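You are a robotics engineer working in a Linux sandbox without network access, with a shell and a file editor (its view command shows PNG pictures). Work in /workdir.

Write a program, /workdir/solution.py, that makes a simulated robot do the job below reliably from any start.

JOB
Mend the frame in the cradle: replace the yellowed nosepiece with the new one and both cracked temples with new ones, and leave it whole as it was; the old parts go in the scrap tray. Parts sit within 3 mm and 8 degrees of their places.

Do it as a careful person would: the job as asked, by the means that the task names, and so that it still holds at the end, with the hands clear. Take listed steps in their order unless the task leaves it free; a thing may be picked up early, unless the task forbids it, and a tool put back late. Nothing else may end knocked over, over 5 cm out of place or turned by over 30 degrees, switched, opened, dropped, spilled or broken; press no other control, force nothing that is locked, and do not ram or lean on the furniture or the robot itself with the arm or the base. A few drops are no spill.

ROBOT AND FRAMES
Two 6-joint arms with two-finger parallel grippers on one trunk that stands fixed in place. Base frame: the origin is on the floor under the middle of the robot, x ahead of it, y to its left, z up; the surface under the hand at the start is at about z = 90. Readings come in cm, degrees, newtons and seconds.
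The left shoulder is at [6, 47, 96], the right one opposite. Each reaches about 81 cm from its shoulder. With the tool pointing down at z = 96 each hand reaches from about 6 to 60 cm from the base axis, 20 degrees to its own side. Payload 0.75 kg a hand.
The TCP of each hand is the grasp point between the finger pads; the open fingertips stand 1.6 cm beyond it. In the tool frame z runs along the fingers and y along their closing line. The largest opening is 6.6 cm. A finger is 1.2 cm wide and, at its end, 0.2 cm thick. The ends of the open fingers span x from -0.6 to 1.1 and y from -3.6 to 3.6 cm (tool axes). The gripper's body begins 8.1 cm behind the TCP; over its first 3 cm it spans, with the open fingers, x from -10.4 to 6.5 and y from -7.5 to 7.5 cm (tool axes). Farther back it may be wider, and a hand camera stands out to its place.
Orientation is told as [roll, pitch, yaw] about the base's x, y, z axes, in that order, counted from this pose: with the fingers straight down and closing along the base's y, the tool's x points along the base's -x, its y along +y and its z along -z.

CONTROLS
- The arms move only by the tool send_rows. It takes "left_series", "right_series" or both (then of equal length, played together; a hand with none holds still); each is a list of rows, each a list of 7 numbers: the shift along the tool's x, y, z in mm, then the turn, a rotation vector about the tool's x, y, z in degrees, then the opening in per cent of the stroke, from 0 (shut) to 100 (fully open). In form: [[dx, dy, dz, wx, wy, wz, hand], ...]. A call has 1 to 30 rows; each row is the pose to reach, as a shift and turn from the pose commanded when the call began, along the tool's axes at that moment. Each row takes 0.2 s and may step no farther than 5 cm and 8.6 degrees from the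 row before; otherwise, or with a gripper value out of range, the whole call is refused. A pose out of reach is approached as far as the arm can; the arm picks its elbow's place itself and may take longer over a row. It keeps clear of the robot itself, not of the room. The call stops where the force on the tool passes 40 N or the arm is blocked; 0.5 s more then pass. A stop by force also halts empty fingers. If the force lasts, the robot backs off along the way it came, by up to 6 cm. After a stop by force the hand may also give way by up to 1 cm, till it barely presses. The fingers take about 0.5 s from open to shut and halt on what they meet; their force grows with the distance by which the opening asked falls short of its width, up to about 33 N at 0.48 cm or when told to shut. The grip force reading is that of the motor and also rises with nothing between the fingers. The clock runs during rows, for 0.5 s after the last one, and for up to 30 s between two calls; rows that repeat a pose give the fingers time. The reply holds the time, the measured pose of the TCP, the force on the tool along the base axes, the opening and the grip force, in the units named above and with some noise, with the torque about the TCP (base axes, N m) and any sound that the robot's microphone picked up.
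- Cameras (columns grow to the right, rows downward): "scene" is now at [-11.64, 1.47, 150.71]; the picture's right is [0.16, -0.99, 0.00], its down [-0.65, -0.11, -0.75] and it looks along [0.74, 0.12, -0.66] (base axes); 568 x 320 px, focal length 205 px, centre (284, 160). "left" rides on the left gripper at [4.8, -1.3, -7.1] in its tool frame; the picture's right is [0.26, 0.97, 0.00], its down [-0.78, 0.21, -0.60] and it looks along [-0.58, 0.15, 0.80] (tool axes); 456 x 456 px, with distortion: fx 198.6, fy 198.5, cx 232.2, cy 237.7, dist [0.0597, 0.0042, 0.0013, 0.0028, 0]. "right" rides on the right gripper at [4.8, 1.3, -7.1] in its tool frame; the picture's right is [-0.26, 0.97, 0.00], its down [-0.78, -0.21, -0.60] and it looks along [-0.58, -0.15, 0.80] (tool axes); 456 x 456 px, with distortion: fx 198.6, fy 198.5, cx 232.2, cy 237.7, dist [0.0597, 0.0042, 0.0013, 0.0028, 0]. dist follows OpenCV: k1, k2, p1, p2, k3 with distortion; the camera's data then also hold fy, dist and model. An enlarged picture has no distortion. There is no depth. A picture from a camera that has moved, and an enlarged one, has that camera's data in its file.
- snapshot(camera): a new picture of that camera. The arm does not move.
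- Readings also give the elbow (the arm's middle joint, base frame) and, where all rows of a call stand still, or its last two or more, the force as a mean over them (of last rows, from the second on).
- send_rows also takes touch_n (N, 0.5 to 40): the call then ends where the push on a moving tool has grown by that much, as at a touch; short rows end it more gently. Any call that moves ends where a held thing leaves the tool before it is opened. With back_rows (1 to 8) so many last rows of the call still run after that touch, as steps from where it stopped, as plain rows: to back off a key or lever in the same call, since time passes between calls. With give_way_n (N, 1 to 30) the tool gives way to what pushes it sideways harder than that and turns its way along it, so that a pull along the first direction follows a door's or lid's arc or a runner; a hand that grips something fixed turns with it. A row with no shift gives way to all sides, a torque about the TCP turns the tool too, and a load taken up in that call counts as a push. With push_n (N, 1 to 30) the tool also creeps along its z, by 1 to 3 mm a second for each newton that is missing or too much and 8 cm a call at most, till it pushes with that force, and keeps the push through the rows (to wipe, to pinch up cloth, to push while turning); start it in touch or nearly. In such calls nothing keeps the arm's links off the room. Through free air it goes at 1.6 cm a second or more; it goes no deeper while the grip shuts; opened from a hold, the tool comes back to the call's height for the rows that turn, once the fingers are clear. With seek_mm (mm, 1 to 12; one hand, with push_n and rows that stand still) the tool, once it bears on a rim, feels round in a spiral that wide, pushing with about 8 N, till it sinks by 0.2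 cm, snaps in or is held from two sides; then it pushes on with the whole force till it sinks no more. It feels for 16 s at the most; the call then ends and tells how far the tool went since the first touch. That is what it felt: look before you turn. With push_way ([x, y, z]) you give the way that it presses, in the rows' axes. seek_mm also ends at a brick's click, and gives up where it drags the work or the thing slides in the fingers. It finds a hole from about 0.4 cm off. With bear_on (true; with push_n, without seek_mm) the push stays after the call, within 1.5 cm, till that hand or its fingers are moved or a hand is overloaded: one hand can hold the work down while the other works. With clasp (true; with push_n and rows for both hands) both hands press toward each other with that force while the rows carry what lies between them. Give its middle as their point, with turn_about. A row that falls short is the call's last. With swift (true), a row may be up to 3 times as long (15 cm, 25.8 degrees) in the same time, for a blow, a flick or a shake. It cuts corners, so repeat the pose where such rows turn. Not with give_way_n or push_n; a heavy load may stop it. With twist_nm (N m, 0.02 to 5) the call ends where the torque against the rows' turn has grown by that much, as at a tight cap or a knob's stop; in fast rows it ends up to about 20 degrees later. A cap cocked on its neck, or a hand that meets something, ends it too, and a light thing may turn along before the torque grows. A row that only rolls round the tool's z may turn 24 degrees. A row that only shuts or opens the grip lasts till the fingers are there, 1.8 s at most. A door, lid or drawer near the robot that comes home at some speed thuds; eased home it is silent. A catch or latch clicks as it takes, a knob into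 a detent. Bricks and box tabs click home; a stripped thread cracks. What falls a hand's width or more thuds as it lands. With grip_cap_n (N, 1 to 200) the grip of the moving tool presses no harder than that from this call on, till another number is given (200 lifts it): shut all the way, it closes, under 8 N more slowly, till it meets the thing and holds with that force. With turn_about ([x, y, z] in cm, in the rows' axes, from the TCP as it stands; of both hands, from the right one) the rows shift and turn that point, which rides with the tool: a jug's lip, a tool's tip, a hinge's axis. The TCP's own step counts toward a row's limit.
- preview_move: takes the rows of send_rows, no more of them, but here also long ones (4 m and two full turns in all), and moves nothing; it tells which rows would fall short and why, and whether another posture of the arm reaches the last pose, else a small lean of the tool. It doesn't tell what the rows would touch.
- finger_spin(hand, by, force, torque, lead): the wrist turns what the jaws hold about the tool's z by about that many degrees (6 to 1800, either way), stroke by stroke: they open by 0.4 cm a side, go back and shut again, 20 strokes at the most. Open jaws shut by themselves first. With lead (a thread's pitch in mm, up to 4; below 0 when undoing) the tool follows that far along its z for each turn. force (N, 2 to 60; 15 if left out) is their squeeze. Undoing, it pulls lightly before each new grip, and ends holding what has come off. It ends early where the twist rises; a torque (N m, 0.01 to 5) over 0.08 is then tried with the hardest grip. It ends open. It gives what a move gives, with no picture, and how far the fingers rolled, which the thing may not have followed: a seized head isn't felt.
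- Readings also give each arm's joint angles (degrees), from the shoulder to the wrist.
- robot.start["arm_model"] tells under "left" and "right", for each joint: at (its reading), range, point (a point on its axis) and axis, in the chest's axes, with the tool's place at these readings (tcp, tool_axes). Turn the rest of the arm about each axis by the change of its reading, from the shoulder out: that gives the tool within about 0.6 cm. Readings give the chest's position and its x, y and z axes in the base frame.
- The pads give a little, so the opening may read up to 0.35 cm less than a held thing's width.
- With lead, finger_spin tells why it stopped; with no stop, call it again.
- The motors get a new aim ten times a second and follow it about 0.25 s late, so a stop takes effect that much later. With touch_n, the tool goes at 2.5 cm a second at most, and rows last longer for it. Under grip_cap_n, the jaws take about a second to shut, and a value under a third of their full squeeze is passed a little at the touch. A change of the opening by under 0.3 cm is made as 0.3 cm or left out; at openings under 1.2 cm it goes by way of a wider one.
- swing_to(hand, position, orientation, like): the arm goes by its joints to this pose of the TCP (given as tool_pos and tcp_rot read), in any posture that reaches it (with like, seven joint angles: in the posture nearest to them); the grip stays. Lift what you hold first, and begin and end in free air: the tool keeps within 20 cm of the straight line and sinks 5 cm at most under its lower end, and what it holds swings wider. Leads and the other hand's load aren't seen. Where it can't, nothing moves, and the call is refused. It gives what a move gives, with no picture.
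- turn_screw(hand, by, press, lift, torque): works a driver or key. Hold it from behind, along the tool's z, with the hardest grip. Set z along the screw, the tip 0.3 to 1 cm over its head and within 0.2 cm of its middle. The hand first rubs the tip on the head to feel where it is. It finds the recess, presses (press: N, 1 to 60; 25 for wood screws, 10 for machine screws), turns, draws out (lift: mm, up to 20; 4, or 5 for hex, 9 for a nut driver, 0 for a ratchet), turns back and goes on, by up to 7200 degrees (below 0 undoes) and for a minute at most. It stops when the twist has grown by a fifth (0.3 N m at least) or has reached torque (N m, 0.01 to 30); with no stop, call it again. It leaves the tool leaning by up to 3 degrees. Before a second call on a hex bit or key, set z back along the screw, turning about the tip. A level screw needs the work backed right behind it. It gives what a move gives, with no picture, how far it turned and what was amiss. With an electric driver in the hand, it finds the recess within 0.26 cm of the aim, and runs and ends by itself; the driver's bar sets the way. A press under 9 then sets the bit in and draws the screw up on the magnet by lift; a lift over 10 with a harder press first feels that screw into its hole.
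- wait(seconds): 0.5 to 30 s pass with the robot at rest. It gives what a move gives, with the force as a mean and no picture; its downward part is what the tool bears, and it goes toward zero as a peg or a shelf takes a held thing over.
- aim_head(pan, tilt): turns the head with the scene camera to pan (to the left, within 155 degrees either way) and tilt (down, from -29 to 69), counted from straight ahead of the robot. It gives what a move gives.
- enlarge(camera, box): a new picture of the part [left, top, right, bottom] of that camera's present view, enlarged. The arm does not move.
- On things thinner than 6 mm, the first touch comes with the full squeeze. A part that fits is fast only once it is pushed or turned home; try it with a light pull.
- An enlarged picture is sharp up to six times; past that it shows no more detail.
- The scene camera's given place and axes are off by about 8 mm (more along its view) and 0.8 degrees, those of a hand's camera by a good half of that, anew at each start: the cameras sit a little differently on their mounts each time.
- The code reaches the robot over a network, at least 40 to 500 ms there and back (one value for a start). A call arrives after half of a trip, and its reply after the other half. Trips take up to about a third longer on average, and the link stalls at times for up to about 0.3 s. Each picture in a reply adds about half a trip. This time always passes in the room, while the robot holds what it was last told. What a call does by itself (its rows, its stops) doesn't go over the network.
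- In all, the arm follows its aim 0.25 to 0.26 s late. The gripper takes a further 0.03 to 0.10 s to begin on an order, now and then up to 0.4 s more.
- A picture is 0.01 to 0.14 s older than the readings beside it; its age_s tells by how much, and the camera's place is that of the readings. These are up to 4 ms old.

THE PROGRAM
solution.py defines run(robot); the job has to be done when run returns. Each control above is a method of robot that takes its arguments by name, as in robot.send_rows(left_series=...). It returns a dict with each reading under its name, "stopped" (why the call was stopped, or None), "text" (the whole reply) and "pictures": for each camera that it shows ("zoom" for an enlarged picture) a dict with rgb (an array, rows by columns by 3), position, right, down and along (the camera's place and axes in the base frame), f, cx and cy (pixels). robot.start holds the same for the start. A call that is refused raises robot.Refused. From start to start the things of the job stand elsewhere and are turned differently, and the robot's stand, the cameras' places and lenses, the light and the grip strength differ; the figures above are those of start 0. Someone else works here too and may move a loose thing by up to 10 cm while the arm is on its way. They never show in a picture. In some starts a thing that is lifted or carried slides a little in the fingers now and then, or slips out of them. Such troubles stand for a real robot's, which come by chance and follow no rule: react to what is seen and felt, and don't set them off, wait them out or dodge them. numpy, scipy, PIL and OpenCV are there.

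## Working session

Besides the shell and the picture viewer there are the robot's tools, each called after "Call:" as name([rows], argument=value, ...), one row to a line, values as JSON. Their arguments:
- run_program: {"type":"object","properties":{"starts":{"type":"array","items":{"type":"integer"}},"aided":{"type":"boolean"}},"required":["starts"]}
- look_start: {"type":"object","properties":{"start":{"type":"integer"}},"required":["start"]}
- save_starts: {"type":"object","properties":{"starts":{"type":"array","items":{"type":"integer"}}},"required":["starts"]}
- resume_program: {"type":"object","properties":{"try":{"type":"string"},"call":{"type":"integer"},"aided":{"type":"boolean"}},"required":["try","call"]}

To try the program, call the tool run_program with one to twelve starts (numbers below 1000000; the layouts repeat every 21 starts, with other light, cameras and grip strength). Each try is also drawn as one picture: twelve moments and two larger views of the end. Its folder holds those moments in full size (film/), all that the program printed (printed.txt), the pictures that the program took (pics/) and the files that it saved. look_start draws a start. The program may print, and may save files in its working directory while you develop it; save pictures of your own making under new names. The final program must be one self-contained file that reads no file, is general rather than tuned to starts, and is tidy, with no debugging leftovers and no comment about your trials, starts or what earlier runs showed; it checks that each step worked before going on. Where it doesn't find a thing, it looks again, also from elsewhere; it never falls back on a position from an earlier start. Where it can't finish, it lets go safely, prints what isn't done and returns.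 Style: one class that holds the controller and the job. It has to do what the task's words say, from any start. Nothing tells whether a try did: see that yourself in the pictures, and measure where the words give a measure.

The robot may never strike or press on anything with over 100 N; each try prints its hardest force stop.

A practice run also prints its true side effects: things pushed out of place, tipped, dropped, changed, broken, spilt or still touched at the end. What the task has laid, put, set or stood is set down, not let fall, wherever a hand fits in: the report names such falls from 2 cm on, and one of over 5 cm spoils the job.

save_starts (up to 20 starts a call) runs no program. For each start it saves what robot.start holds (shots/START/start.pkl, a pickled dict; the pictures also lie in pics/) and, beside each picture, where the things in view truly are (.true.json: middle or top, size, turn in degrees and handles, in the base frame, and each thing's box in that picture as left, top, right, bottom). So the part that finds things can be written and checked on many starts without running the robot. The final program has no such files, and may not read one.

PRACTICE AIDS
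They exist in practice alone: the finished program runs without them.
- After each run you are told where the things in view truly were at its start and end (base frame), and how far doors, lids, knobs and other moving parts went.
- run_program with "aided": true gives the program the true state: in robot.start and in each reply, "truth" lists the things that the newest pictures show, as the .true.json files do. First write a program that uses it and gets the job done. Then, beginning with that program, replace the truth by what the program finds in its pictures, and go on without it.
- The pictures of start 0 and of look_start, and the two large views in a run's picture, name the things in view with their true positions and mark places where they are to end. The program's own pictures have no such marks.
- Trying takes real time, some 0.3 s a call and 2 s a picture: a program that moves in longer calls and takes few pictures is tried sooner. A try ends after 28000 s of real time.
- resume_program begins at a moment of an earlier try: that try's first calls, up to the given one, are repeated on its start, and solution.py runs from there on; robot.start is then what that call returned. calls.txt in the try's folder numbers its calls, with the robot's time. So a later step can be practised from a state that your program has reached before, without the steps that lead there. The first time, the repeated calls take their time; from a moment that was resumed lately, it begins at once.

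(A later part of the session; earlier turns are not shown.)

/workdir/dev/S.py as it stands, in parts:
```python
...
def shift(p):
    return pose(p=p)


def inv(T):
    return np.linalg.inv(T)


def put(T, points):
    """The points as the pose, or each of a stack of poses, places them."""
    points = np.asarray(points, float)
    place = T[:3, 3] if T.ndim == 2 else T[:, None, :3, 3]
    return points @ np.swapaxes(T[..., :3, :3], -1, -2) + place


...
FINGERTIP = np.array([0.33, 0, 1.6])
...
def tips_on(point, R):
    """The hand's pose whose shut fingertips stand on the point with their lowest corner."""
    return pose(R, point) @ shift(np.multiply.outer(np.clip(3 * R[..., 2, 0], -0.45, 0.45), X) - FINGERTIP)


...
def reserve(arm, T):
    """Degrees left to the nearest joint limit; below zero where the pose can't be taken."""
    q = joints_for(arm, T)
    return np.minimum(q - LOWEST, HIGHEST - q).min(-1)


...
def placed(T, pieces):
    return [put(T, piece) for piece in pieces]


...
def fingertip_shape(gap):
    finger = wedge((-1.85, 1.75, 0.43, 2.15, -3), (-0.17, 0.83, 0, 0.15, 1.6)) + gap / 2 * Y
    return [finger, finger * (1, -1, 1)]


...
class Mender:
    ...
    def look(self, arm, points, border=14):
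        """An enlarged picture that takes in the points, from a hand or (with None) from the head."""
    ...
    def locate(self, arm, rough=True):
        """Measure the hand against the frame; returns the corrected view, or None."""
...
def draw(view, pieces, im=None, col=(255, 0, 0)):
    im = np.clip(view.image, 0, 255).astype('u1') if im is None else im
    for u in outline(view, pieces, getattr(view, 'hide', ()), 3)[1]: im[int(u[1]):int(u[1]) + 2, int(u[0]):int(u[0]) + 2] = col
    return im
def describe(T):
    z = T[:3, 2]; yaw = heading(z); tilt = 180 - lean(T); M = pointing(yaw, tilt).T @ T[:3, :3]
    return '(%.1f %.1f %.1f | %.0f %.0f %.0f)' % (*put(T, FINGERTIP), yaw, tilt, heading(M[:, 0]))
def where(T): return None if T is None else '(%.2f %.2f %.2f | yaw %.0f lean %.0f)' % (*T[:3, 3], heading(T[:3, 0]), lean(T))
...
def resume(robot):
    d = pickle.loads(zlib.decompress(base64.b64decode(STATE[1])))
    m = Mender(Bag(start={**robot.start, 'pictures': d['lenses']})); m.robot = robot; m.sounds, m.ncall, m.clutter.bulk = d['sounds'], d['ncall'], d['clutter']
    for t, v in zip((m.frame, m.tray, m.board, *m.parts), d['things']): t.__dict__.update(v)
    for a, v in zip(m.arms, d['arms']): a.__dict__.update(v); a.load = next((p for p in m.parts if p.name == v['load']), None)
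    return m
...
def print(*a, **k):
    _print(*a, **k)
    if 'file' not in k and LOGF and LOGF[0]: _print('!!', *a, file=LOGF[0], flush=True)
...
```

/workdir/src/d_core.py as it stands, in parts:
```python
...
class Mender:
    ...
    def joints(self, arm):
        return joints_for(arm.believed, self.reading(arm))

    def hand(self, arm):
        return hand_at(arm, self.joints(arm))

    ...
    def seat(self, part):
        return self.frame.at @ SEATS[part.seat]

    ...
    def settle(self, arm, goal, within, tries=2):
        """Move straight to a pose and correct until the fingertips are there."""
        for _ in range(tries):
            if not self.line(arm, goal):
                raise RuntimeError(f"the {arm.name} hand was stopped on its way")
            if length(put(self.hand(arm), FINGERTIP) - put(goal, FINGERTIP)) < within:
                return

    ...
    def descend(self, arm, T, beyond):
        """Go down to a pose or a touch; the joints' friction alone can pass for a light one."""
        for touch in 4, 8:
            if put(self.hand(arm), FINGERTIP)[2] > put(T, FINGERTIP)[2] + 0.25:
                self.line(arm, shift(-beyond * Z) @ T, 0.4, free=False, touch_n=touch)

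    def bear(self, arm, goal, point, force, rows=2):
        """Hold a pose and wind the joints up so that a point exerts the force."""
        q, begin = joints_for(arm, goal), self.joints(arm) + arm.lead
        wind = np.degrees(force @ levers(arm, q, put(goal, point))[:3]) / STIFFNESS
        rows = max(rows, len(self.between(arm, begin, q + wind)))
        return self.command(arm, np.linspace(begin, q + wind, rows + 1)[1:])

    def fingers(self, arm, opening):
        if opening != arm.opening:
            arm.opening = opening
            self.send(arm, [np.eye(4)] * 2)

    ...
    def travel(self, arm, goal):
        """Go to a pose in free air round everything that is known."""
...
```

```bash
cd /workdir; cat src/c_vision.py; cat dev/hooks.py 2>/dev/null | head -150; cat dev/mk.sh; cat dev/ed.py
```

```text
# ------------------------------------------------------------------------------ pictures


def view_of(picture, correction=np.eye(4)):
    """An undistorted picture, rid of its colour cast, with the corrected pose of its camera."""
    axes = np.stack([picture["right"], picture["down"], picture["along"]], 1)
    T = correction @ pose(Rotation.from_matrix(axes).as_matrix(), picture["position"])
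    image = cv2.GaussianBlur(picture["rgb"].astype("f4"), (0, 0), 0.8)
    some = image[::4, ::4].reshape(-1, 3)
    grey = some[(some.min(1) > 0.75 * some.max(1)) & (some.min(1) > 70) & (some.max(1) < 245)]
    if len(grey) > 500:
        image *= np.median(grey.mean(1, keepdims=True) / grey, 0)
    return Bag(T=T, image=image, size=np.array(image.shape[1::-1]), f=picture["f"],
               centre=np.array([picture["cx"], picture["cy"]], float), masks={}, hide=[], from_head=False)


def pixels(view, points):
    local = put(inv(view.T), points)
    return local[..., :2] / np.maximum(local[..., 2:], 0.3) * view.f + view.centre


def rays(view, uv):
    uv = (np.asarray(uv, float) - view.centre) / view.f
    ray = np.concatenate([uv, np.ones(uv.shape[:-1] + (1,))], -1) @ view.T[:3, :3].T
    return ray / length(ray)[..., None]


def on_level(view, uv, z):
    """Where the pixels' rays meet a level plane."""
    ray = rays(view, uv)
    return view.T[:3, 3] + ray * (z - view.T[2, 3]) / ray[..., 2:]


def brighter(view):
    """The brightness of each pixel over that of the unshaded bench round it; only small things stand out."""
    grey = view.image.min(2)
    cm = int(np.clip(view.f / (view.T[2, 3] - BENCH), 3, 60))
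    opened = cv2.morphologyEx(grey, cv2.MORPH_OPEN, np.ones((2 * cm + 1, 2 * cm + 1), "u1"))
    bench = percentile_filter(cv2.resize(grey, 2 * view.size // cm, interpolation=cv2.INTER_AREA), 80, 15)
    return grey / (np.maximum(opened, cv2.resize(bench, view.size)) + 1)


def mask(view, colour):
    """How well each pixel has the colour, from 0 to 1."""
    if colour not in view.masks:
        r, g, b = np.moveaxis(view.image, 2, 0)
        most, least = view.image.max(2), view.image.min(2)
        share = {
            "blue": lambda: ((b - np.maximum(r, g)) / (b + 12) - 0.19) / 0.16,
            "pale blue": lambda: (0.16 - np.abs((b - r) / (b + 12) - 0.24)) / 0.06,
            "green": lambda: ((g - np.maximum(r, b)) / (g + 12) - 0.10) / 0.08,
            "red": lambda: ((r - np.maximum(g, b)) / (r + 12) - 0.30) / 0.15,
            "yellow": lambda: ((np.minimum(r, 1.3 * g) - b) / (r + 12) - 0.45) / 0.15,
            "black": lambda: (75 - most) / 20,
            "white": lambda: np.minimum((brighter(view) - 1.07) / 0.15, (least / (most + 1) - 0.65) / 0.1),
        }[colour]()
        view.masks[colour] = np.clip(share, 0, 1).astype("f4")
    return view.masks[colour]


def sample(image, uv):
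    uv = np.asarray(uv, "f4")
    return cv2.remap(image, uv[..., 0], uv[..., 1], cv2.INTER_LINEAR, borderMode=cv2.BORDER_REPLICATE)


def cover(view, pieces, scale=1):
    """The pixels that convex pieces cover."""
    canvas = np.zeros(np.round(view.size[::-1] * scale).astype(int), "u1")
    for piece in pieces:
        if ((piece - view.T[:3, 3]) @ view.T[:3, 2]).min() > 0.5:
            hull = cv2.convexHull(((pixels(view, piece) + 0.5) * scale - 0.5).astype("f4"))
            cv2.fillConvexPoly(canvas, np.round(hull * 16).astype("i4"), 1, shift=4)
    return canvas


def outline(view, pieces, hide=(), step=4):
    """Samples along the silhouette: points, their pixels and the outward normals."""
    found = [np.zeros((0, 7))]
    for piece in pieces:
        depth = (piece - view.T[:3, 3]) @ view.T[:3, 2]
        uv = pixels(view, piece)
        if depth.min() < 0.5 or (uv.max(0) < 0).any() or (uv.min(0) > view.size).any():
            continue
        a = cv2.convexHull(uv.astype("f4"), returnPoints=False)[:, 0]
        b = np.roll(a, -1)
        side = length(uv[b] - uv[a]) + 1e-9
        way = np.r_[0, np.cumsum(side)]
        along = np.arange(step / 2, way[-1], step)
        i = np.searchsorted(way, along) - 1
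        a, b, t = a[i], b[i], ((along - way[i]) / side[i])[:, None]
        deep = t * depth[a, None] / (t * depth[a, None] + (1 - t) * depth[b, None])
        normal = (uv[b] - uv[a])[:, ::-1] * (1, -1) / side[i, None]
        found.append(np.c_[piece[a] + deep * (piece[b] - piece[a]), uv[a] + t * (uv[b] - uv[a]), normal])
    found = np.concatenate(found)
    found = found[((found[:, 3:5] > 3) & (found[:, 3:5] < view.size - 4)).all(1)]
    u, v = np.round(found[:, 3:5] + 2 * found[:, 5:]).astype(int).T
    covered = cover(view, pieces) | cv2.dilate(cover(view, hide), np.ones((7, 7), "u1"))
    return np.split(found[covered[v, u] == 0], (3, 5), axis=1)


def nearest_edges(view, uv, normal, reach, colour):
    """Along each normal: the offset of the best edge out of the colour, and its strength."""
    steps = np.arange(-int(reach) - 5, int(reach) + 6.0)
    line = uv[:, None] + steps[:, None] * normal[:, None]
    seen = sample(view.image, line)
    slope = np.zeros(seen.shape[:2])
    slope[:, 1:-1] = length(seen[:, 2:] - seen[:, :-2])
    strength = slope / (slope + 25) * ((line > 0) & (line < view.size - 1)).all(2)
    if colour:
        share = sample(mask(view, colour), line)
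        strength[:, 3:-3] *= np.clip(share[:, :-6] - share[:, 6:], 0, 1)
    nearness = np.exp(-0.5 * (steps / max(0.8 * reach, 1.5)) ** 2)
    rows = np.arange(len(uv))
    best = (strength * nearness)[:, 5:-5].argmax(1) + 5
    weight = strength[rows, best]
    best += slope[rows[:, None], best[:, None] + np.arange(-2, 3)].argmax(1) - 2
    around = best[:, None] + np.arange(-2, 3)
    peak = np.maximum(slope[rows[:, None], around] - 0.5 * slope[rows, best, None], 0) + 1e-6
    return (peak * steps[around]).sum(1) / peak.sum(1), np.where(weight > 0.15, weight, 0)


def fit(pieces, T, views, colour, spread, reaches=(16, 10, 6, 4, 3, 3), prior=None, pivot=None):
    """Move a shape from the pose T until its silhouette lies on the edges in the views.

    Spread tells how far (three shifts, three turns) it may be from the prior pose.  Returns the
    pose, the share and number of silhouette samples matched, and the covariance about the pivot.
    """
    prior = T if prior is None else prior
    pivot = np.concatenate(pieces).mean(0) if pivot is None else pivot
    for reach in reaches:
        middle, terms = put(T, pivot), []
        for view in views:
            points, uv, normal = outline(view, placed(T, pieces), view.hide)
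            if len(points):
                local = put(inv(view.T), points)
                across = np.c_[normal, -(normal * local[:, :2]).sum(1) / local[:, 2]]
                gain = view.f / local[:, 2:] * across @ view.T[:3, :3].T
                terms.append(np.c_[gain, np.radians(np.cross(points - middle, gain)),
                                   np.c_[nearest_edges(view, uv, normal, reach, colour)]])
        if not terms:
            return Bag(T=T, share=0, count=0, crispness=0)
        terms = np.concatenate(terms)
        J, offset, weight = terms[:, :6], terms[:, 6], terms[:, 7]
        back = np.r_[put(prior, pivot) - middle, angle(prior @ inv(T))]
        spring = np.diag((6 + reach ** 2 / 2) / np.square(spread))
        step = np.zeros(6)
        for width in (1, 0.6, 0.4, 0.3, 0.3):
            w = weight / (1 + ((offset - J @ step) / max(0.7, reach * width)) ** 2)
            step = np.linalg.solve(J.T @ (J * w[:, None]) + spring, J.T @ (w * offset) + spring @ back)
        T = shift(middle + step[:3]) @ pose(turn(step[3:])) @ shift(-middle) @ T
    matched = (weight > 0) & (np.abs(offset - J @ step) < 1.5)
    doubt = np.linalg.inv(J[matched].T @ J[matched] / 9 + np.diag(1 / np.square(spread)))
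    return Bag(T=T, share=matched.mean(), count=matched.sum(), crispness=(weight * matched).mean(), doubt=doubt)


def slide(pieces, trials, view, colour, reach):
    """Rough search: each trial pose swung about the camera to cover the colour; the best first."""
    scale = 0.35
    border = int(reach * scale) + 1
    field = (mask(view, colour) - 0.25) * (1 - cover(view, view.hide))
    field = np.pad(cv2.resize(field, tuple(np.round(view.size * scale).astype(int)), interpolation=cv2.INTER_AREA), border)
    eye, found = view.T[:3, 3], []
    for T in trials:
        stencil = cover(view, placed(T, pieces), scale).astype("f4")
        _, score, _, at = cv2.minMaxLoc(cv2.matchTemplate(field, stencil, cv2.TM_CCORR))
        uv = np.clip(pixels(view, put(T, np.concatenate(pieces).mean(0))), 0, view.size)
        swing = turn(np.degrees(np.cross(rays(view, uv), rays(view, uv + (np.array(at) - border) / scale))))
        found.append((score / np.sqrt(stencil.sum() + 1), shift(eye) @ pose(swing) @ shift(-eye) @ T))
    return [T for _, T in sorted(found, key=lambda item: -item[0])]


def near_and_far(view, T, middle, rolls=(-6, -3, 0, 3, 6), scales=(0.9, 0.95, 1, 1.05, 1.1)):
    """Trial poses that are rolled about, and moved along, the line of sight."""
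    eye = view.T[:3, 3]
    return [shift(eye + (middle - eye) * far) @ pose(about((middle - eye) / length(middle - eye), roll))
            @ shift(-middle) @ T for roll, far in product(rolls, scales)]


def lying(thing, rest, yaw, point):
    """The pose of a thing that rests on the bench with its middle over the point."""
    T = pose(about(Z, yaw)) @ rest
    return shift(np.r_[(point - put(T, thing.marks.mean(0)))[:2], BENCH]) @ T


def grounded(view, thing, rest, T):
    """The resting pose that looks most like T."""
    middle, spin = thing.marks.mean(0), (T @ inv(rest))[:3, :3]
    point = on_level(view, pixels(view, put(T, middle)), BENCH + put(rest, middle)[2])
    return lying(thing, rest, heading(spin[:2, 0] + spin[1::-1, 1] * (1, -1)), point)


def edge_colour(thing):
    """White is too like the bench to tell edges by."""
    return None if thing.colour == "white" else thing.colour


def worth(seen):
    return seen.share * min(seen.count, 40)


def refit(view, thing, rest, T, spread):
    """Fit a resting thing.  The head tells its distance badly, so there it is set back on the bench."""
    twist = 0.05 if getattr(thing, "place", None) == "board" else 10 * spread
    seen = fit(thing.shape, T, [view], edge_colour(thing), (spread, spread, 1 if view.from_head else 0.3, 1, 1, twist))
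    seen.rest, seen.T = rest, grounded(view, thing, rest, seen.T) if view.from_head else seen.T
    if not edge_colour(thing):      # the bench's grain makes faint edges anywhere
        seen.share = min(seen.share, 1.2 * seen.crispness)
    return seen


def match(view, thing, point, reach):
    """The best fit of a thing that lies within reach of a point; once handled, it may rest in any way."""
    reach = reach * view.f / length(point - view.T[:3, 3])
    return max((refit(view, thing, rest, grounded(view, thing, rest, T), 1) for rest in thing.rests[:None if thing.handled else 1]
                for T in slide(thing.shape, [lying(thing, rest, yaw, point) for yaw in thing.yaws],
                               view, thing.colour, reach)[:5]), key=worth)


def miscoloured(part, T, views, seat):
    """How much of a temple's end isn't blue where its shank would be, or is blue where its peg would be."""
    wrong, whole = 0, 1
    above_mouth = np.clip(put(inv(T), seat[:3, 3])[2], -part.peg, 0)
    for view in views:
        shank, peg = (cover(view, [put(T, np.c_[piece[:, :2], np.clip(piece[:, 2], above_mouth, 1)])]) for piece in part.shape[::2])
        seen, blue = 1 - cover(view, view.hide), mask(view, part.colour)
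        wrong += (seen * np.where(shank, 1 - blue, peg * blue)).sum()
        whole += (seen * (shank | peg)).sum()
    return wrong / whole


def fit_held(part, hand, views, seat, enough):
    """Fit a part that the hand holds; it is where it was, unless it fits clearly better having slid.

    The pads keep a temple from twisting, which is better than its glossy faces would show.
    """
    was, spread = hand @ part.in_hand, (0.3, 0.3, 0.3, 3, 3, 2 if part.top else 0.02)

    def measure(x, z, pivot, reaches):
        T = hand @ shift(FINGERTIP + (x, 0, z)) @ pose(about(Y, pivot)) @ shift(-FINGERTIP) @ part.in_hand
        seen = fit(part.shape[:-1], T, views, edge_colour(part), spread, reaches, pivot=0 * Z)
        seen = fit(part.shape, seen.T, views, None, spread, (5, 4, 3), prior=T, pivot=0 * Z)
        seen.wrong = 0 if part.top else miscoloured(part, seen.T, views, seat)
        seen.merit = seen.share - seen.wrong - 0.1 * length((seen.T - was)[:3, 3]) - 0.004 * abs(pivot)
        return seen

    fits = [measure(0, 0, 0, reaches) for reaches in ((12, 8, 5), (30, 20, 12, 8, 5))]
    if max(seen.merit for seen in fits) < enough:
        fits += [measure(*slid, (24, 14, 8, 5)) for slid in grid((-0.35, 0, 0.35), (-0.7, -0.35, 0, 0.35), (-14, 0, 14)).T]
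    return max(fits, key=lambda seen: seen.merit * np.sqrt(seen.count / seen.share if seen.share else 0))


def unexplained(view, colour):
    """The mask of a colour without what the things known account for."""
    return mask(view, colour) * (1 - cv2.dilate(cover(view, view.hide), np.ones((5, 5), "u1")))


def blobs(view, colour, radius, region):
    """The points of a region of the bench round which most of a colour shows, the likeliest first."""
    width = 0.4 * radius * view.f / length(region.mean(0) - view.T[:3, 3])
    found = unexplained(view, colour) * cover(view, [region])
    mass = cv2.GaussianBlur(found, (0, 0), width) - 0.7 * cv2.GaussianBlur(found, (0, 0), 2 * width)
    while mass.max() > 0.004:
        uv = cv2.minMaxLoc(mass)[3]
        cv2.circle(mass, uv, int(3 * width), 0, -1)
        yield on_level(view, uv, BENCH + 1)


def patches(view, colour):
    """The outlines, at the bench's level, of the sizeable patches of a colour."""
    found = cv2.morphologyEx((unexplained(view, colour) > 0.5).astype("u1"), cv2.MORPH_CLOSE, np.ones((7, 7), "u1"))
    outlines = [on_level(view, uv[:, 0], BENCH + 0.5)
                for uv in cv2.findContours(found, cv2.RETR_EXTERNAL, cv2.CHAIN_APPROX_SIMPLE)[0]]
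    return [points for points in outlines if cv2.contourArea(cv2.convexHull(points[:, :2].astype("f4"))) > 5]



# ---- development hooks
import pickle, json, time, base64, zlib, traceback
from PIL import Image
np.set_printoptions(precision=2, suppress=True, linewidth=170)
QUIET = [0]
_call = Mender.call
def call(self, control, **a):
    self.ncall = getattr(self, 'ncall', 0) + 1
    class R:
        def __getattr__(s, n):
            def f(**k):
                rep = getattr(robot, n)(**k)
                if 'zoom' in rep.get('pictures', {}): self.pic = rep['pictures']['zoom']
                for l in rep['text'].split('\n'):
                    if n not in ('enlarge', 'snapshot') and not l.startswith(('time_s', 'left_', 'right_', 'chest', 'head pan')) and 'joints allow' not in l and 'stops so far' not in l: log('   >>', self.ncall, l[:170])
                return rep
            return f
    robot = self.robot; self.robot = R()
    try: return _call(self, control, **a)
    finally: self.robot = robot
Mender.call = call
LOGF = []
def log(*a):
    if not LOGF: LOGF.append(open('log.txt', 'w') if CUR and hasattr(CUR[-1].robot, 'send_rows') else None)
    print(*a, file=LOGF[0], flush=True)
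_fit = fit
def fit(*a, **k):
    r = _fit(*a, **k); fit.last = (round(float(r.share), 2), int(r.count)); return r
fit.last = None
def draw(view, pieces, im=None, col=(255, 0, 0)):
    im = np.clip(view.image, 0, 255).astype('u1') if im is None else im
    for u in outline(view, pieces, getattr(view, 'hide', ()), 3)[1]: im[int(u[1]):int(u[1]) + 2, int(u[0]):int(u[0]) + 2] = col
    return im
def describe(T):
    z = T[:3, 2]; yaw = heading(z); tilt = 180 - lean(T); M = pointing(yaw, tilt).T @ T[:3, :3]
    return '(%.1f %.1f %.1f | %.0f %.0f %.0f)' % (*put(T, FINGERTIP), yaw, tilt, heading(M[:, 0]))
def where(T): return None if T is None else '(%.2f %.2f %.2f | yaw %.0f lean %.0f)' % (*T[:3, 3], heading(T[:3, 0]), lean(T))
STATES = {}; CUR = []
def mark(m, name):
    d = {k: v for k, v in m.__dict__.items() if k not in ('robot', 'now', 'pic', 'lenses', 'views', 'seen')}
    d['lenses'] = {k: {**p, 'rgb': np.zeros(p['rgb'].shape[:2] + (3,), 'u1')} for k, p in m.lenses.items()}
    STATES[name] = (m.ncall, base64.b64encode(zlib.compress(pickle.dumps(slim(d)))).decode())
    json.dump(STATES, open('states.json', 'w')); log('MARK', name, 'call', m.ncall, 't', m.now['time_s'], 'cpu %.0f' % time.process_time())
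KEEP = ('at', 'place', 'rest', 'in_hand', 'handled')
def slim(d):
    out = {k: d[k] for k in ('lenses', 'sounds', 'ncall')}
    out['things'] = [{k: getattr(t, k) for k in KEEP if hasattr(t, k)} for t in (d['frame'], d['tray'], d['board'], *d['parts'])]
    out['clutter'] = d['clutter'].bulk
    out['arms'] = [{**{k: v for k, v in a.__dict__.items() if k not in ('other', 'load')}, 'load': a.load and a.load.name} for a in d['arms']]
    return out
def resume(robot):
    d = pickle.loads(zlib.decompress(base64.b64decode(STATE[1])))
    m = Mender(Bag(start={**robot.start, 'pictures': d['lenses']})); m.robot = robot; m.sounds, m.ncall, m.clutter.bulk = d['sounds'], d['ncall'], d['clutter']
    for t, v in zip((m.frame, m.tray, m.board, *m.parts), d['things']): t.__dict__.update(v)
    for a, v in zip(m.arms, d['arms']): a.__dict__.update(v); a.load = next((p for p in m.parts if p.name == v['load']), None)
    return m
_init = Mender.__init__
def init(self, robot): _init(self, robot); self.ncall = 0; CUR.append(self)
Mender.__init__ = init
def run(robot):
    try: test(robot)
    except Exception:
        print(traceback.format_exc()[-900:])
    m = CUR[-1]; mark(m, 'end'); pickle.dump({k: v for k, v in m.now.items() if k != 'pictures'}, open('now.pkl', 'wb'))
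def wrap(name, after=None, before=None):
    if not hasattr(Mender, name): return
    f = getattr(Mender, name)
    def g(self, *a, **k):
        if before: before(self, *a, **k)
        r = f(self, *a, **k)
        if after: after(self, r, *a, **k)
        return r
    setattr(Mender, name, g)
wrap('note', lambda m, r, t, seen: log('  note', m.ncall, t.name, r, '%.2f %d' % (seen.share, seen.count), where(getattr(seen, 'T', None))))
wrap('calibrate', lambda m, r, a: log('  calibrate', a.name, fit.last, a.mount[:3, 3], angle(a.mount)))
wrap('locate', before=lambda m, a, rough=True: setattr(a, 'was', put(m.hand(a), FINGERTIP)),
     after=lambda m, r, a, rough=True: log('  locate', m.ncall, a.name, r is not None, fit.last, put(m.hand(a), FINGERTIP) - a.was))
wrap('travel', before=lambda m, a, T: log('  travel', m.ncall + 1, a.name, describe(T)))
VERB = [0]
def rel(m, arm):
    T = inv(m.seat(arm.load)) @ m.held(arm)
    return '%s %s' % (m.offset(arm), angle(T).round(1))
def show(m, arm, name):
    P = placed(m.held(arm), arm.load.shape)
    Image.fromarray(np.concatenate([draw(v, placed(m.frame.at, m.frame.shape), draw(v, P, None, (255, 255, 0))) for v in m.views], 1)).save(name + '.jpg', quality=88)
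def after_sight(m, r, a, *k):
    log('  sight', m.ncall, r, '%.2f %d w%.2f' % (m.seen.share, m.seen.count, m.seen.wrong) if m.views else None, 'before', a.before, 'now', rel(m, a))
    if m.views: show(m, a, 'sight%03d' % m.ncall)
wrap('sight_load', after_sight, lambda m, a, *k: (setattr(a, 'before', m.offset(a)), setattr(m, 'views', None)))
wrap('plan_pull', lambda m, p, part: log('PULL', part.name, p.arm.name, describe(part.at @ part.grips[p.grip]), 'hold', describe(p.hold), 'lever %.1f gap %.1f score %.1f' % (p.lever, p.gap, p.score)))
wrap('plan_fetch', lambda m, p, part: p.score > -99 and log('FETCH', part.name, p.arm.name, p.grip, describe(part.at @ part.grips[p.grip]), 'spot', where(p.spot), 'score %.1f' % p.score))
wrap('close_on', lambda m, r, a, part, g: log('  gripped', m.ncall, m.gap(a), put(m.hand(a), FINGERTIP) - put(part.at @ part.grips[g], FINGERTIP)))
wrap('bear', lambda m, r, a, T, p, f, *k: log('    bear', m.ncall, a.name, round(f[2]), put(m.hand(a), p) - put(T, p), m.now[a.name + '_ft_force']))
wrap('let_go', before=lambda m, a, place, away: log('  let go', m.ncall + 1, a.load.name, place, where(m.held(a)), 'low %.2f' % put(m.held(a), np.concatenate(a.load.shape))[:, 2].min()))
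for _n in ('survey', 'pull', 'pick', 'discard', 'lay_aside', 'insert', 'press'):
    wrap(_n, lambda m, r, *a, _n=_n: mark(m, '%s%d' % (_n, m.ncall)))
_fit_held = fit_held
def fit_held(part, hand, views, seat, enough):
    r = _fit_held(part, hand, views, seat, enough)
    if LOGF and LOGF[0]:
        vs = [{**vars(v), 'masks': {}, 'image': cv2.imencode('.jpg', np.clip(v.image, 0, 255).astype('u1'), [1, 97, cv2.IMWRITE_JPEG_SAMPLING_FACTOR, cv2.IMWRITE_JPEG_SAMPLING_FACTOR_444])[1]} for v in views]
        pickle.dump(dict(name=part.name, in_hand=part.in_hand, hand=hand, views=vs, seat=seat, enough=enough, T=r.T), open('held%03d.pkl' % CUR[-1].ncall, 'wb'))
    return r
_print = print
def print(*a, **k):
    _print(*a, **k)
    if 'file' not in k and LOGF and LOGF[0]: _print('!!', *a, file=LOGF[0], flush=True)
wrap('lift_off', lambda m, r, a, T: log('  lift off', m.ncall, r, 'iou %.2f' % m.iou))
wrap('trim', lambda m, r, a, p, g, w, later=0: log('  trim', m.ncall, np.array(m.misses), '->', put(m.hand(a), p) - g))
wrap('enter', lambda m, r, a, aside: log('  enter', m.ncall, r))
cd /workdir
cat src/a_geo.py src/b_shapes.py src/c_vision.py src/d_core.py $(ls src/[e-y]_*.py 2>/dev/null) dev/hooks.py > solution.py; cp solution.py dev/S.py
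if [ -n "$1" ]; then python3 -c "
import json,glob
print('STATE = %r' % json.load(open(glob.glob('/workdir/runs/$1*/states.json')[0]))['$2'])" >> solution.py; fi
cat >> solution.py
def sub(f,a,b,n=1):
    s=open(f).read(); assert s.count(a)>=1,(f,a); assert n==0 or s.count(a)==n,(f,a,s.count(a)); open(f,'w').write(s.replace(a,b))
def block(f,start,end,new):
    s=open(f).read(); a=s.index(start); b=s.index(end,a+1) if end else len(s); open(f,'w').write(s[:a]+new+s[b:])
A,B,C,D,Ee,F,G=['/workdir/src/'+n for n in ('a_geo.py','b_shapes.py','c_vision.py','d_core.py','e_see.py','f_plan.py','g_job.py')]
H='/workdir/dev/hooks.py'
```

```bash
cd /workdir; grep -n "lift off" runs/038*/log.txt; sed -n '/MARK pick147/,$p' runs/038_start63/log.txt | cut -c1-190 | head -120
```

```text
runs/038_start63/log.txt:34:  lift off 50 True iou 0.01
runs/038_start63/log.txt:62:  lift off 85 True iou 0.00
runs/038_start63/log.txt:96:  lift off 126 True iou 0.08
runs/038_start66/log.txt:34:  lift off 51 True iou 0.01
runs/038_start66/log.txt:59:  lift off 85 True iou 0.04
runs/038_start66/log.txt:94:  lift off 130 True iou 0.11
runs/038_start70/log.txt:33:  lift off 51 True iou 0.29
runs/038_start70/log.txt:58:  lift off 88 True iou 0.35
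runs/038_start70/log.txt:87:  lift off 128 True iou 0.17
runs/038_start71/log.txt:33:  lift off 50 True iou 0.16
runs/038_start71/log.txt:57:  lift off 85 True iou 0.07
runs/038_start71/log.txt:92:  lift off 129 True iou 0.25
runs/038_start72/log.txt:32:  lift off 48 True iou 0.02
runs/038_start72/log.txt:59:  lift off 85 True iou 0.01
runs/038_start72/log.txt:91:  lift off 127 True iou 0.03
runs/038_start78/log.txt:34:  lift off 53 True iou 0.03
runs/038_start78/log.txt:60:  lift off 87 True iou 0.01
runs/038_start78/log.txt:91:  lift off 126 True iou 0.08
MARK pick147 call 147 t 330.4 cpu 28
  travel 149 right (39.2 -3.3 95.9 | 128 13 128)
  locate 151 right True (0.92, 395) [ 0.24 -0.18 -0.25]
  travel 152 right (38.8 -2.8 95.5 | 128 13 128)
  travel 153 left (31.8 -4.1 97.6 | 10 60 -0)
  locate 154 left True (0.61, 216) [ 0.07 -0.01  0.09]
  locate 156 right True (0.93, 391) [-0.03  0.01  0.01]
  sight 157 False 0.41 141 w0.00 before [ 0.03 -0.03  2.43] now [-0.   -0.02  2.44] [-0.1  0.2  0.2]
  travel 158 left (35.5 -2.3 96.3 | -5 60 -0)
  locate 159 left True (0.62, 281) [-0.05  0.08 -0.02]
  locate 161 right True (0.94, 387) [ 0.01 -0.    0.  ]
  sight 162 False 0.40 150 w0.00 before [-0.01  0.01  2.41] now [-0.    0.01  2.41] [-0.1  0.2  0.2]
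  travel 163 left (31.7 -2.3 97.6 | -5 60 -0)
  locate 164 left True (0.67, 288) [0.01 0.   0.03]
  locate 166 right True (0.93, 385) [ 0.01  0.   -0.  ]
  sight 167 False 0.41 145 w0.00 before [-0.02  0.03  2.38] now [-0.01  0.03  2.38] [-0.   0.2  0.2]
  locate 169 left True (0.66, 285) [ 0.01  0.01 -0.01]
  locate 171 right True (0.95, 361) [ 0.01  0.01 -0.01]
  sight 172 True 0.52 187 w0.00 before [0.07 0.01 1.35] now [-0.2   0.13  1.59] [9.7 3.  4. ]
  locate 174 left True (0.64, 270) [-0.01  0.01 -0.03]
  locate 176 right True (0.94, 352) [-0.02 -0.05 -0.03]
  sight 177 True 0.74 285 w0.00 before [-0.33 -0.37  0.65] now [-0.3  -0.36  0.53] [1.5 0.7 0.6]
  trim 182 [0.69 0.68 0.17 0.1  0.01] -> [0.04 0.05 1.39]
  locate 184 left True (0.6, 229) [0.03 0.01 0.02]
  locate 186 right True (0.93, 346) [ 0.   -0.   -0.01]
  sight 187 True 0.58 218 w0.00 before [ 0.02  0.01 -0.5 ] now [-0.02  0.06 -0.4 ] [3.4 1.2 0.9]
  enter 187 True
    bear 188 right -3 [-0.04 -0.07  0.08] [5.8, 8.5, 7.2]
    bear 189 right -6 [-0.03 -0.04  0.09] [0.4, -0.3, 7.8]
    bear 190 right -3 [0.06 0.03 0.04] [-0.1, -1.4, 4.6]
  let go 191 new nosepiece socket (39.37 -2.76 92.42 | yaw -1 lean 2) low 91.91
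MARK insert192 call 192 t 398.6 cpu 33
  travel 193 right (39.2 -2.7 96.1 | -151 4 -146)
  locate 195 right True (0.9, 295) [0.05 0.06 0.03]
  travel 196 right (39.2 -2.7 95.6 | -151 4 -146)
   >> 197 right hand out of reach, approached as far as the arm can: row 1 (row 1: the arm is stretched; short by 0.9 cm and 1.0 degrees)
    bear 201 right -3 [ 0.03 -0.02 -0.05] [-2.3, -1.8, 1.4]
    bear 202 right -6 [ 0.03 -0.02 -0.26] [-1.1, -1.5, 3.0]
    bear 203 right -9 [-0.07 -0.15 -1.36] [-3.0, -4.4, 0.8]
    bear 204 right -12 [-0.09 -0.18 -1.73] [-1.5, -3.7, 1.9]
    bear 205 right -15 [-0.1  -0.17 -2.01] [3.5, 4.8, 8.0]
    bear 206 right -18 [-0.09 -0.17 -2.  ] [-2.3, -3.0, 8.7]
    bear 207 right -21 [-0.09 -0.16 -2.  ] [-3.2, -5.3, 11.5]
    bear 208 right -24 [-0.08 -0.16 -2.  ] [-2.8, -4.2, 15.8]
    bear 209 right -27 [-0.07 -0.15 -2.  ] [-2.2, -2.9, 18.2]
    bear 210 right -30 [-0.07 -0.16 -2.01] [-5.2, -4.8, 22.2]
    bear 211 right -3 [0.   0.02 0.02] [0.5, 1.6, 5.8]
  note 213 new nosepiece False 0.14 40 (39.21 -2.84 92.36 | yaw -0 lean 0)
!! the new nosepiece didn't snap home
    bear 214 left 0 [ 0.04 -0.07  0.05] [-2.1, 7.4, 1.5]
    bear 216 right 0 [ 0.05 -0.11 -0.43] [-0.6, -1.2, -2.7]
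  travel 219 left (26.0 38.0 116.4 | -45 10 0)
  travel 220 right (26.0 -38.0 116.4 | 45 10 -0)
  note 221 new nosepiece False 0.46 27 (39.16 -5.08 90.89 | yaw -11 lean 90)
  note 230 new nosepiece True 0.63 39 (31.77 17.62 90.58 | yaw 120 lean 41)
!! there is no way to take the new nosepiece
    bear 231 left 0 [-0.06  0.04 -0.05] [-3.5, 0.2, -3.8]
    bear 233 right 0 [ 0.09  0.07 -0.07] [-2.4, -0.2, -1.9]
  note 235 new nosepiece True 0.55 34 (32.37 17.60 90.52 | yaw -177 lean 20)
FETCH new nosepiece left 74 (33.0 17.7 90.6 | 156 22 154) spot None score 1.5
  travel 237 left (33.1 15.3 100.1 | 90 10 180)
  note 238 new nosepiece False 0.46 66 (32.25 17.75 90.91 | yaw 127 lean 90)
  note 247 new nosepiece True 0.55 109 (34.70 15.68 90.95 | yaw -19 lean 90)
FETCH new nosepiece left 278 (34.2 16.3 91.5 | -158 44 145) spot (29.51 -6.64 90.52 | yaw 180 lean 20) score -0.3
  travel 248 left (33.9 14.1 100.4 | 90 10 180)
  note 249 new nosepiece False 0.48 87 (33.49 17.56 90.84 | yaw -17 lean 89)
  note 258 new nosepiece True 0.57 109 (43.27 12.21 90.75 | yaw -18 lean 90)
!! there is no way to take the new nosepiece
    bear 259 left 0 [ 0.12 -0.04  0.08] [3.3, -4.0, 2.4]
    bear 261 right 0 [-0.03  0.    0.03] [2.4, 1.0, 2.7]
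  travel 263 left (26.0 38.0 116.4 | -45 10 0)
  travel 264 right (26.0 -38.0 116.4 | 45 10 -0)
  note 265 new nosepiece False 0.43 27 (40.20 14.18 90.42 | yaw -107 lean 90)
  note 274 new nosepiece True 0.63 39 (31.77 17.61 90.58 | yaw 120 lean 41)
!! there is no way to take the new nosepiece
MARK end call 274 t 531.6 cpu 75
```

```bash
cd /workdir/runs/038_start63; ls; ls pics | sed -n '1,400p' | awk -F_ '$1>=185 && $1<=222' | tr '\n' ' '; cat ../../dev/mont.py; python3 ../../dev/mont.py /tmp/m.png 1 1.0 sight177.jpg sight187.jpg
```

```text
calls.txt
film
film.png
held157.pkl
held162.pkl
held167.pkl
held172.pkl
held177.pkl
held187.pkl
log.txt
now.pkl
pics
printed.txt
sight157.jpg
sight162.jpg
sight167.jpg
sight172.jpg
sight177.jpg
sight187.jpg
solution.py
states.json
185_zoom.json 185_zoom.png 188_zoom.json 188_zoom.png 189_zoom.json 189_zoom.png 190_zoom.json 190_zoom.png 191_zoom.json 191_zoom.png 193_zoom.json 193_zoom.png 194_zoom.json 194_zoom.png 195_zoom.json 195_zoom.png 196_zoom.json 196_zoom.png 199_zoom.json 199_zoom.png 200_zoom.json 200_zoom.png 201_zoom.json 201_zoom.png 202_zoom.json 202_zoom.png 204_zoom.json 204_zoom.png 205_zoom.json 205_zoom.png 206_zoom.json 206_zoom.png 207_zoom.json 207_zoom.png 209_zoom.json 209_zoom.png 210_zoom.json 210_zoom.png 211_zoom.json 211_zoom.png 212_zoom.json 212_zoom.png 220_zoom.json 220_zoom.png 221_zoom.json 221_zoom.png 222_zoom.json 222_zoom.png import sys
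from PIL import Image, ImageDraw
def mont(files,out,cols=3,scale=1.0,labels=None):
    ims=[Image.open(f).convert('RGB') if isinstance(f,str) else f for f in files]
    ims=[i.resize((int(i.width*scale),int(i.height*scale)),Image.LANCZOS) for i in ims]
    w=max(i.width for i in ims);h=max(i.height for i in ims)
    rows=(len(ims)+cols-1)//cols
    M=Image.new('RGB',(w*cols,h*rows))
    for k,i in enumerate(ims):
        M.paste(i,((k%cols)*w,(k//cols)*h))
        l=labels[k] if labels else (files[k] if isinstance(files[k],str) else '')
        ImageDraw.Draw(M).text(((k%cols)*w+3,(k//cols)*h+3),l[-40:],fill=(255,255,0))
    M.save(out)
if __name__=='__main__':
    mont(sys.argv[4:],sys.argv[1],int(sys.argv[2]),float(sys.argv[3]))
```

View /tmp/m.png

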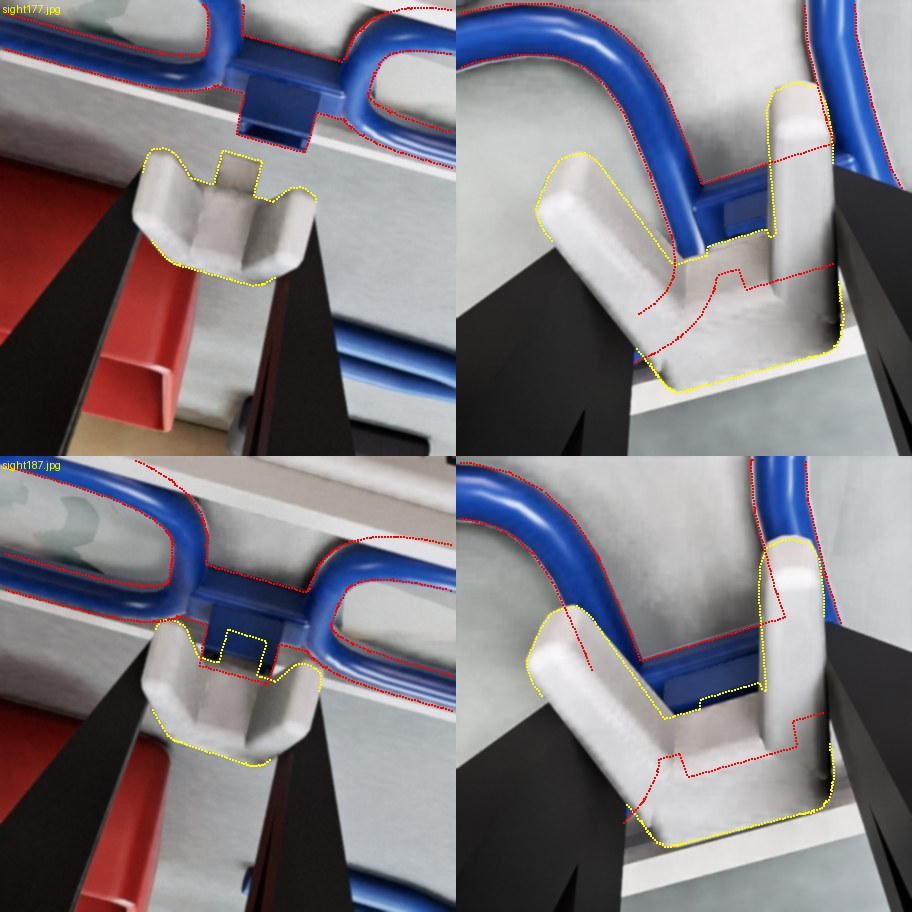

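```bash
cd /workdir/runs/038_start63; sed -n '186,215p' calls.txt | cut -c1-170; ls pics | awk -F_ '$1>=170 && $1<=230' | grep png| tr '\n' ' '; ls film
```

```text
186 389.4 s enlarge
187 390.3 s enlarge
188 392.0 s send_rows
189 393.5 s send_rows
190 395.2 s send_rows
191 397.0 s send_rows
192 398.6 s send_rows
193 400.4 s send_rows
194 402.0 s send_rows
195 402.5 s enlarge
196 404.9 s send_rows
197 406.1 s send_rows
198 407.5 s send_rows
199 408.9 s send_rows
200 410.2 s send_rows
201 411.6 s send_rows
202 413.2 s send_rows
203 414.6 s send_rows
204 416.0 s send_rows
205 417.5 s send_rows
206 418.9 s send_rows
207 420.3 s send_rows
208 421.8 s send_rows
209 423.2 s send_rows
210 424.6 s send_rows
211 426.3 s send_rows
212 427.9 s send_rows
213 428.5 s enlarge
214 430.4 s send_rows
215 432.2 s send_rows
172_zoom.png 174_zoom.png 185_zoom.png 188_zoom.png 189_zoom.png 190_zoom.png 191_zoom.png 193_zoom.png 194_zoom.png 195_zoom.png 196_zoom.png 199_zoom.png 200_zoom.png 201_zoom.png 202_zoom.png 204_zoom.png 205_zoom.png 206_zoom.png 207_zoom.png 209_zoom.png 210_zoom.png 211_zoom.png 212_zoom.png 220_zoom.png 221_zoom.png 222_zoom.png 223_zoom.png 00_0s.png
01_17s.png
02_48s.png
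03_75s.png
04_102s.png
05_136s.png
06_177s.png
07_231s.png
08_291s.png
09_362s.png
10_449s.png
11_545s.png
```

```bash
cd /workdir/runs/038_start63; ls pics | grep png | tr '\n' ' ' | cut -c1-1800; echo; grep -c enlarge calls.txt; python3 ../../dev/mont.py /tmp/m.png 4 0.55 pics/{159,160,161,162,163,164,165,166,167,168,169,170}_zoom.png 2>&1 | tail -1
```

```text
000_left.png 000_right.png 000_scene.png 001_zoom.png 002_zoom.png 008_scene.png 009_zoom.png 010_zoom.png 011_zoom.png 012_zoom.png 013_zoom.png 014_zoom.png 016_zoom.png 017_zoom.png 018_zoom.png 019_zoom.png 022_zoom.png 027_zoom.png 034_zoom.png 047_zoom.png 063_right.png 065_right.png 070_zoom.png 080_zoom.png 091_zoom.png 107_right.png 109_right.png 113_zoom.png 121_zoom.png 132_zoom.png 154_right.png 156_right.png 159_zoom.png 162_zoom.png 169_zoom.png 172_zoom.png 174_zoom.png 185_zoom.png 188_zoom.png 189_zoom.png 190_zoom.png 191_zoom.png 193_zoom.png 194_zoom.png 195_zoom.png 196_zoom.png 199_zoom.png 200_zoom.png 201_zoom.png 202_zoom.png 204_zoom.png 205_zoom.png 206_zoom.png 207_zoom.png 209_zoom.png 210_zoom.png 211_zoom.png 212_zoom.png 220_zoom.png 221_zoom.png 222_zoom.png 223_zoom.png 232_zoom.png 251_zoom.png 260_zoom.png 261_zoom.png 262_zoom.png 263_zoom.png 264_zoom.png 265_zoom.png 266_zoom.png 267_zoom.png 268_zoom.png 269_zoom.png 275_zoom.png 278_zoom.png 279_zoom.png 280_zoom.png 281_zoom.png 282_zoom.png 283_zoom.png 284_zoom.png 285_zoom.png 286_zoom.png 287_zoom.png 290_zoom.png 291_zoom.png 292_zoom.png 293_zoom.png 294_zoom.png 295_zoom.png 296_zoom.png 297_zoom.png 298_zoom.png 299_zoom.png 307_zoom.png 308_zoom.png 309_zoom.png 310_zoom.png 311_zoom.png 312_zoom.png 313_zoom.png 314_zoom.png 315_zoom.png 316_zoom.png 

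95
FileNotFoundError: [Errno 2] No such file or directory: 'pics/160_zoom.png'
```

```bash
cd /workdir/runs/038_start63; python3 ../../dev/mont.py /tmp/m.png 2 0.9 pics/{232,251}_zoom.png film/10_449s.png film/11_545s.png
```

```text
(no output)
```

View /tmp/m.png

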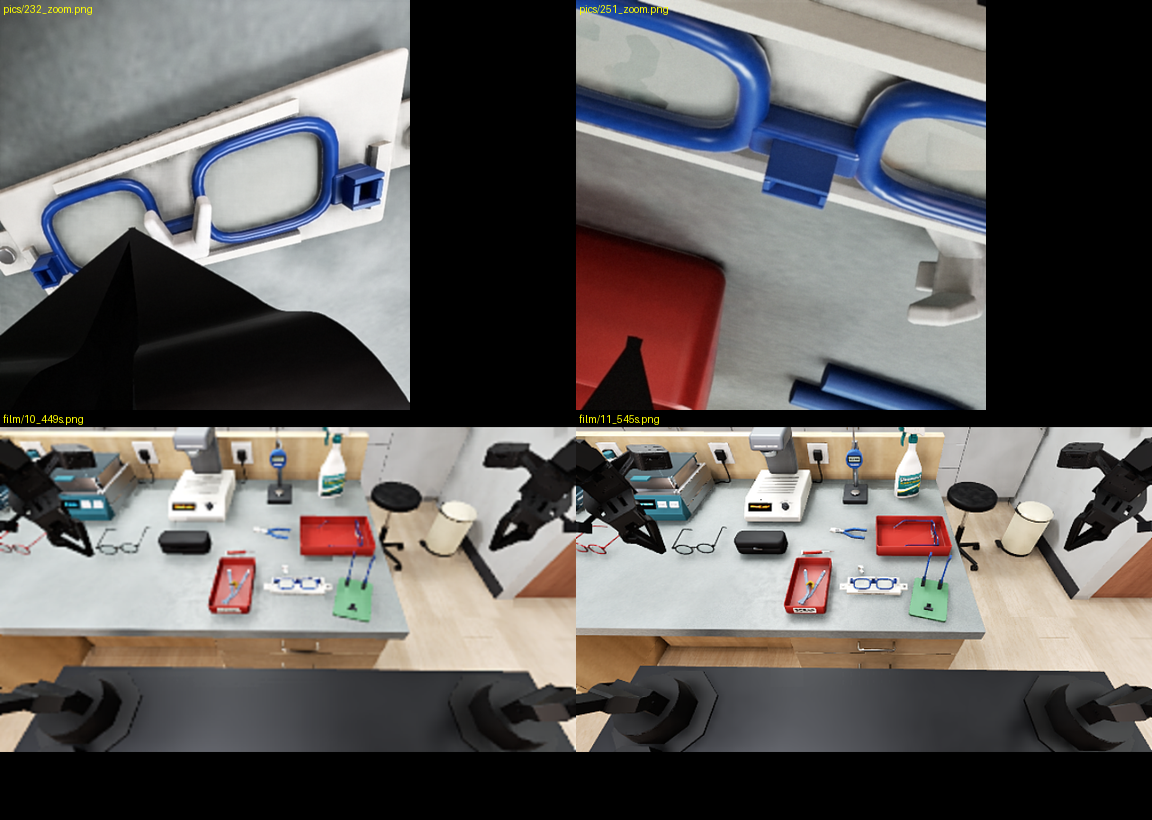

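```bash
cd /workdir; bash dev/mk.sh 038_start63 insert192 <<'E'
def test(robot):
    m = resume(robot); part = m.new[0]; part.fitter = arm = m.right
    top = put(m.seat(part), (part.top + 0.15) * Z)
    T = tips_on(top, (m.seat(part) @ inv(part.in_hand))[:3, :3])
    print('seat', where(m.seat(part)), 'T', describe(T), 'reserve', reserve(arm, T), reserve(arm, shift(2.5*Z) @ T))
    def st(n): print(n, m.ncall, put(m.hand(arm), FINGERTIP) - top, m.joints(arm), arm.lead)
    m.travel(arm, shift(2.5 * Z) @ T); st('travel')
    m.fingers(arm, 0); m.locate(arm); st('locate')
    m.travel(arm, shift(2 * Z) @ T); st('t2')
    m.settle(arm, shift(1.6 * Z) @ T, 0.3); st('s1')
    m.settle(arm, shift(0.7 * Z) @ T, 0.2); st('s2')
    def snap(n):
        ims = []
        for eye in m.arms:
            v = m.look(eye, put(m.seat(part), part.marks), 30); v.hide = []
            im = draw(v, placed(m.seat(part), part.shape), None, (255, 255, 0))
            ims.append(draw(v, placed(m.hand(arm), fingertip_shape(0)), im, (0, 255, 0)))
        Image.fromarray(np.concatenate(ims, 1)).save(n + '.jpg')
    snap('a')
    m.descend(arm, T, 0.6); st('desc'); snap('b')
    T = m.hand(arm)
    for f in 3, 6:
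        m.bear(arm, T, put(inv(T), top), -f * Z); st('bear'); snap('c%d' % f)
E
```

```text
(no output)
```

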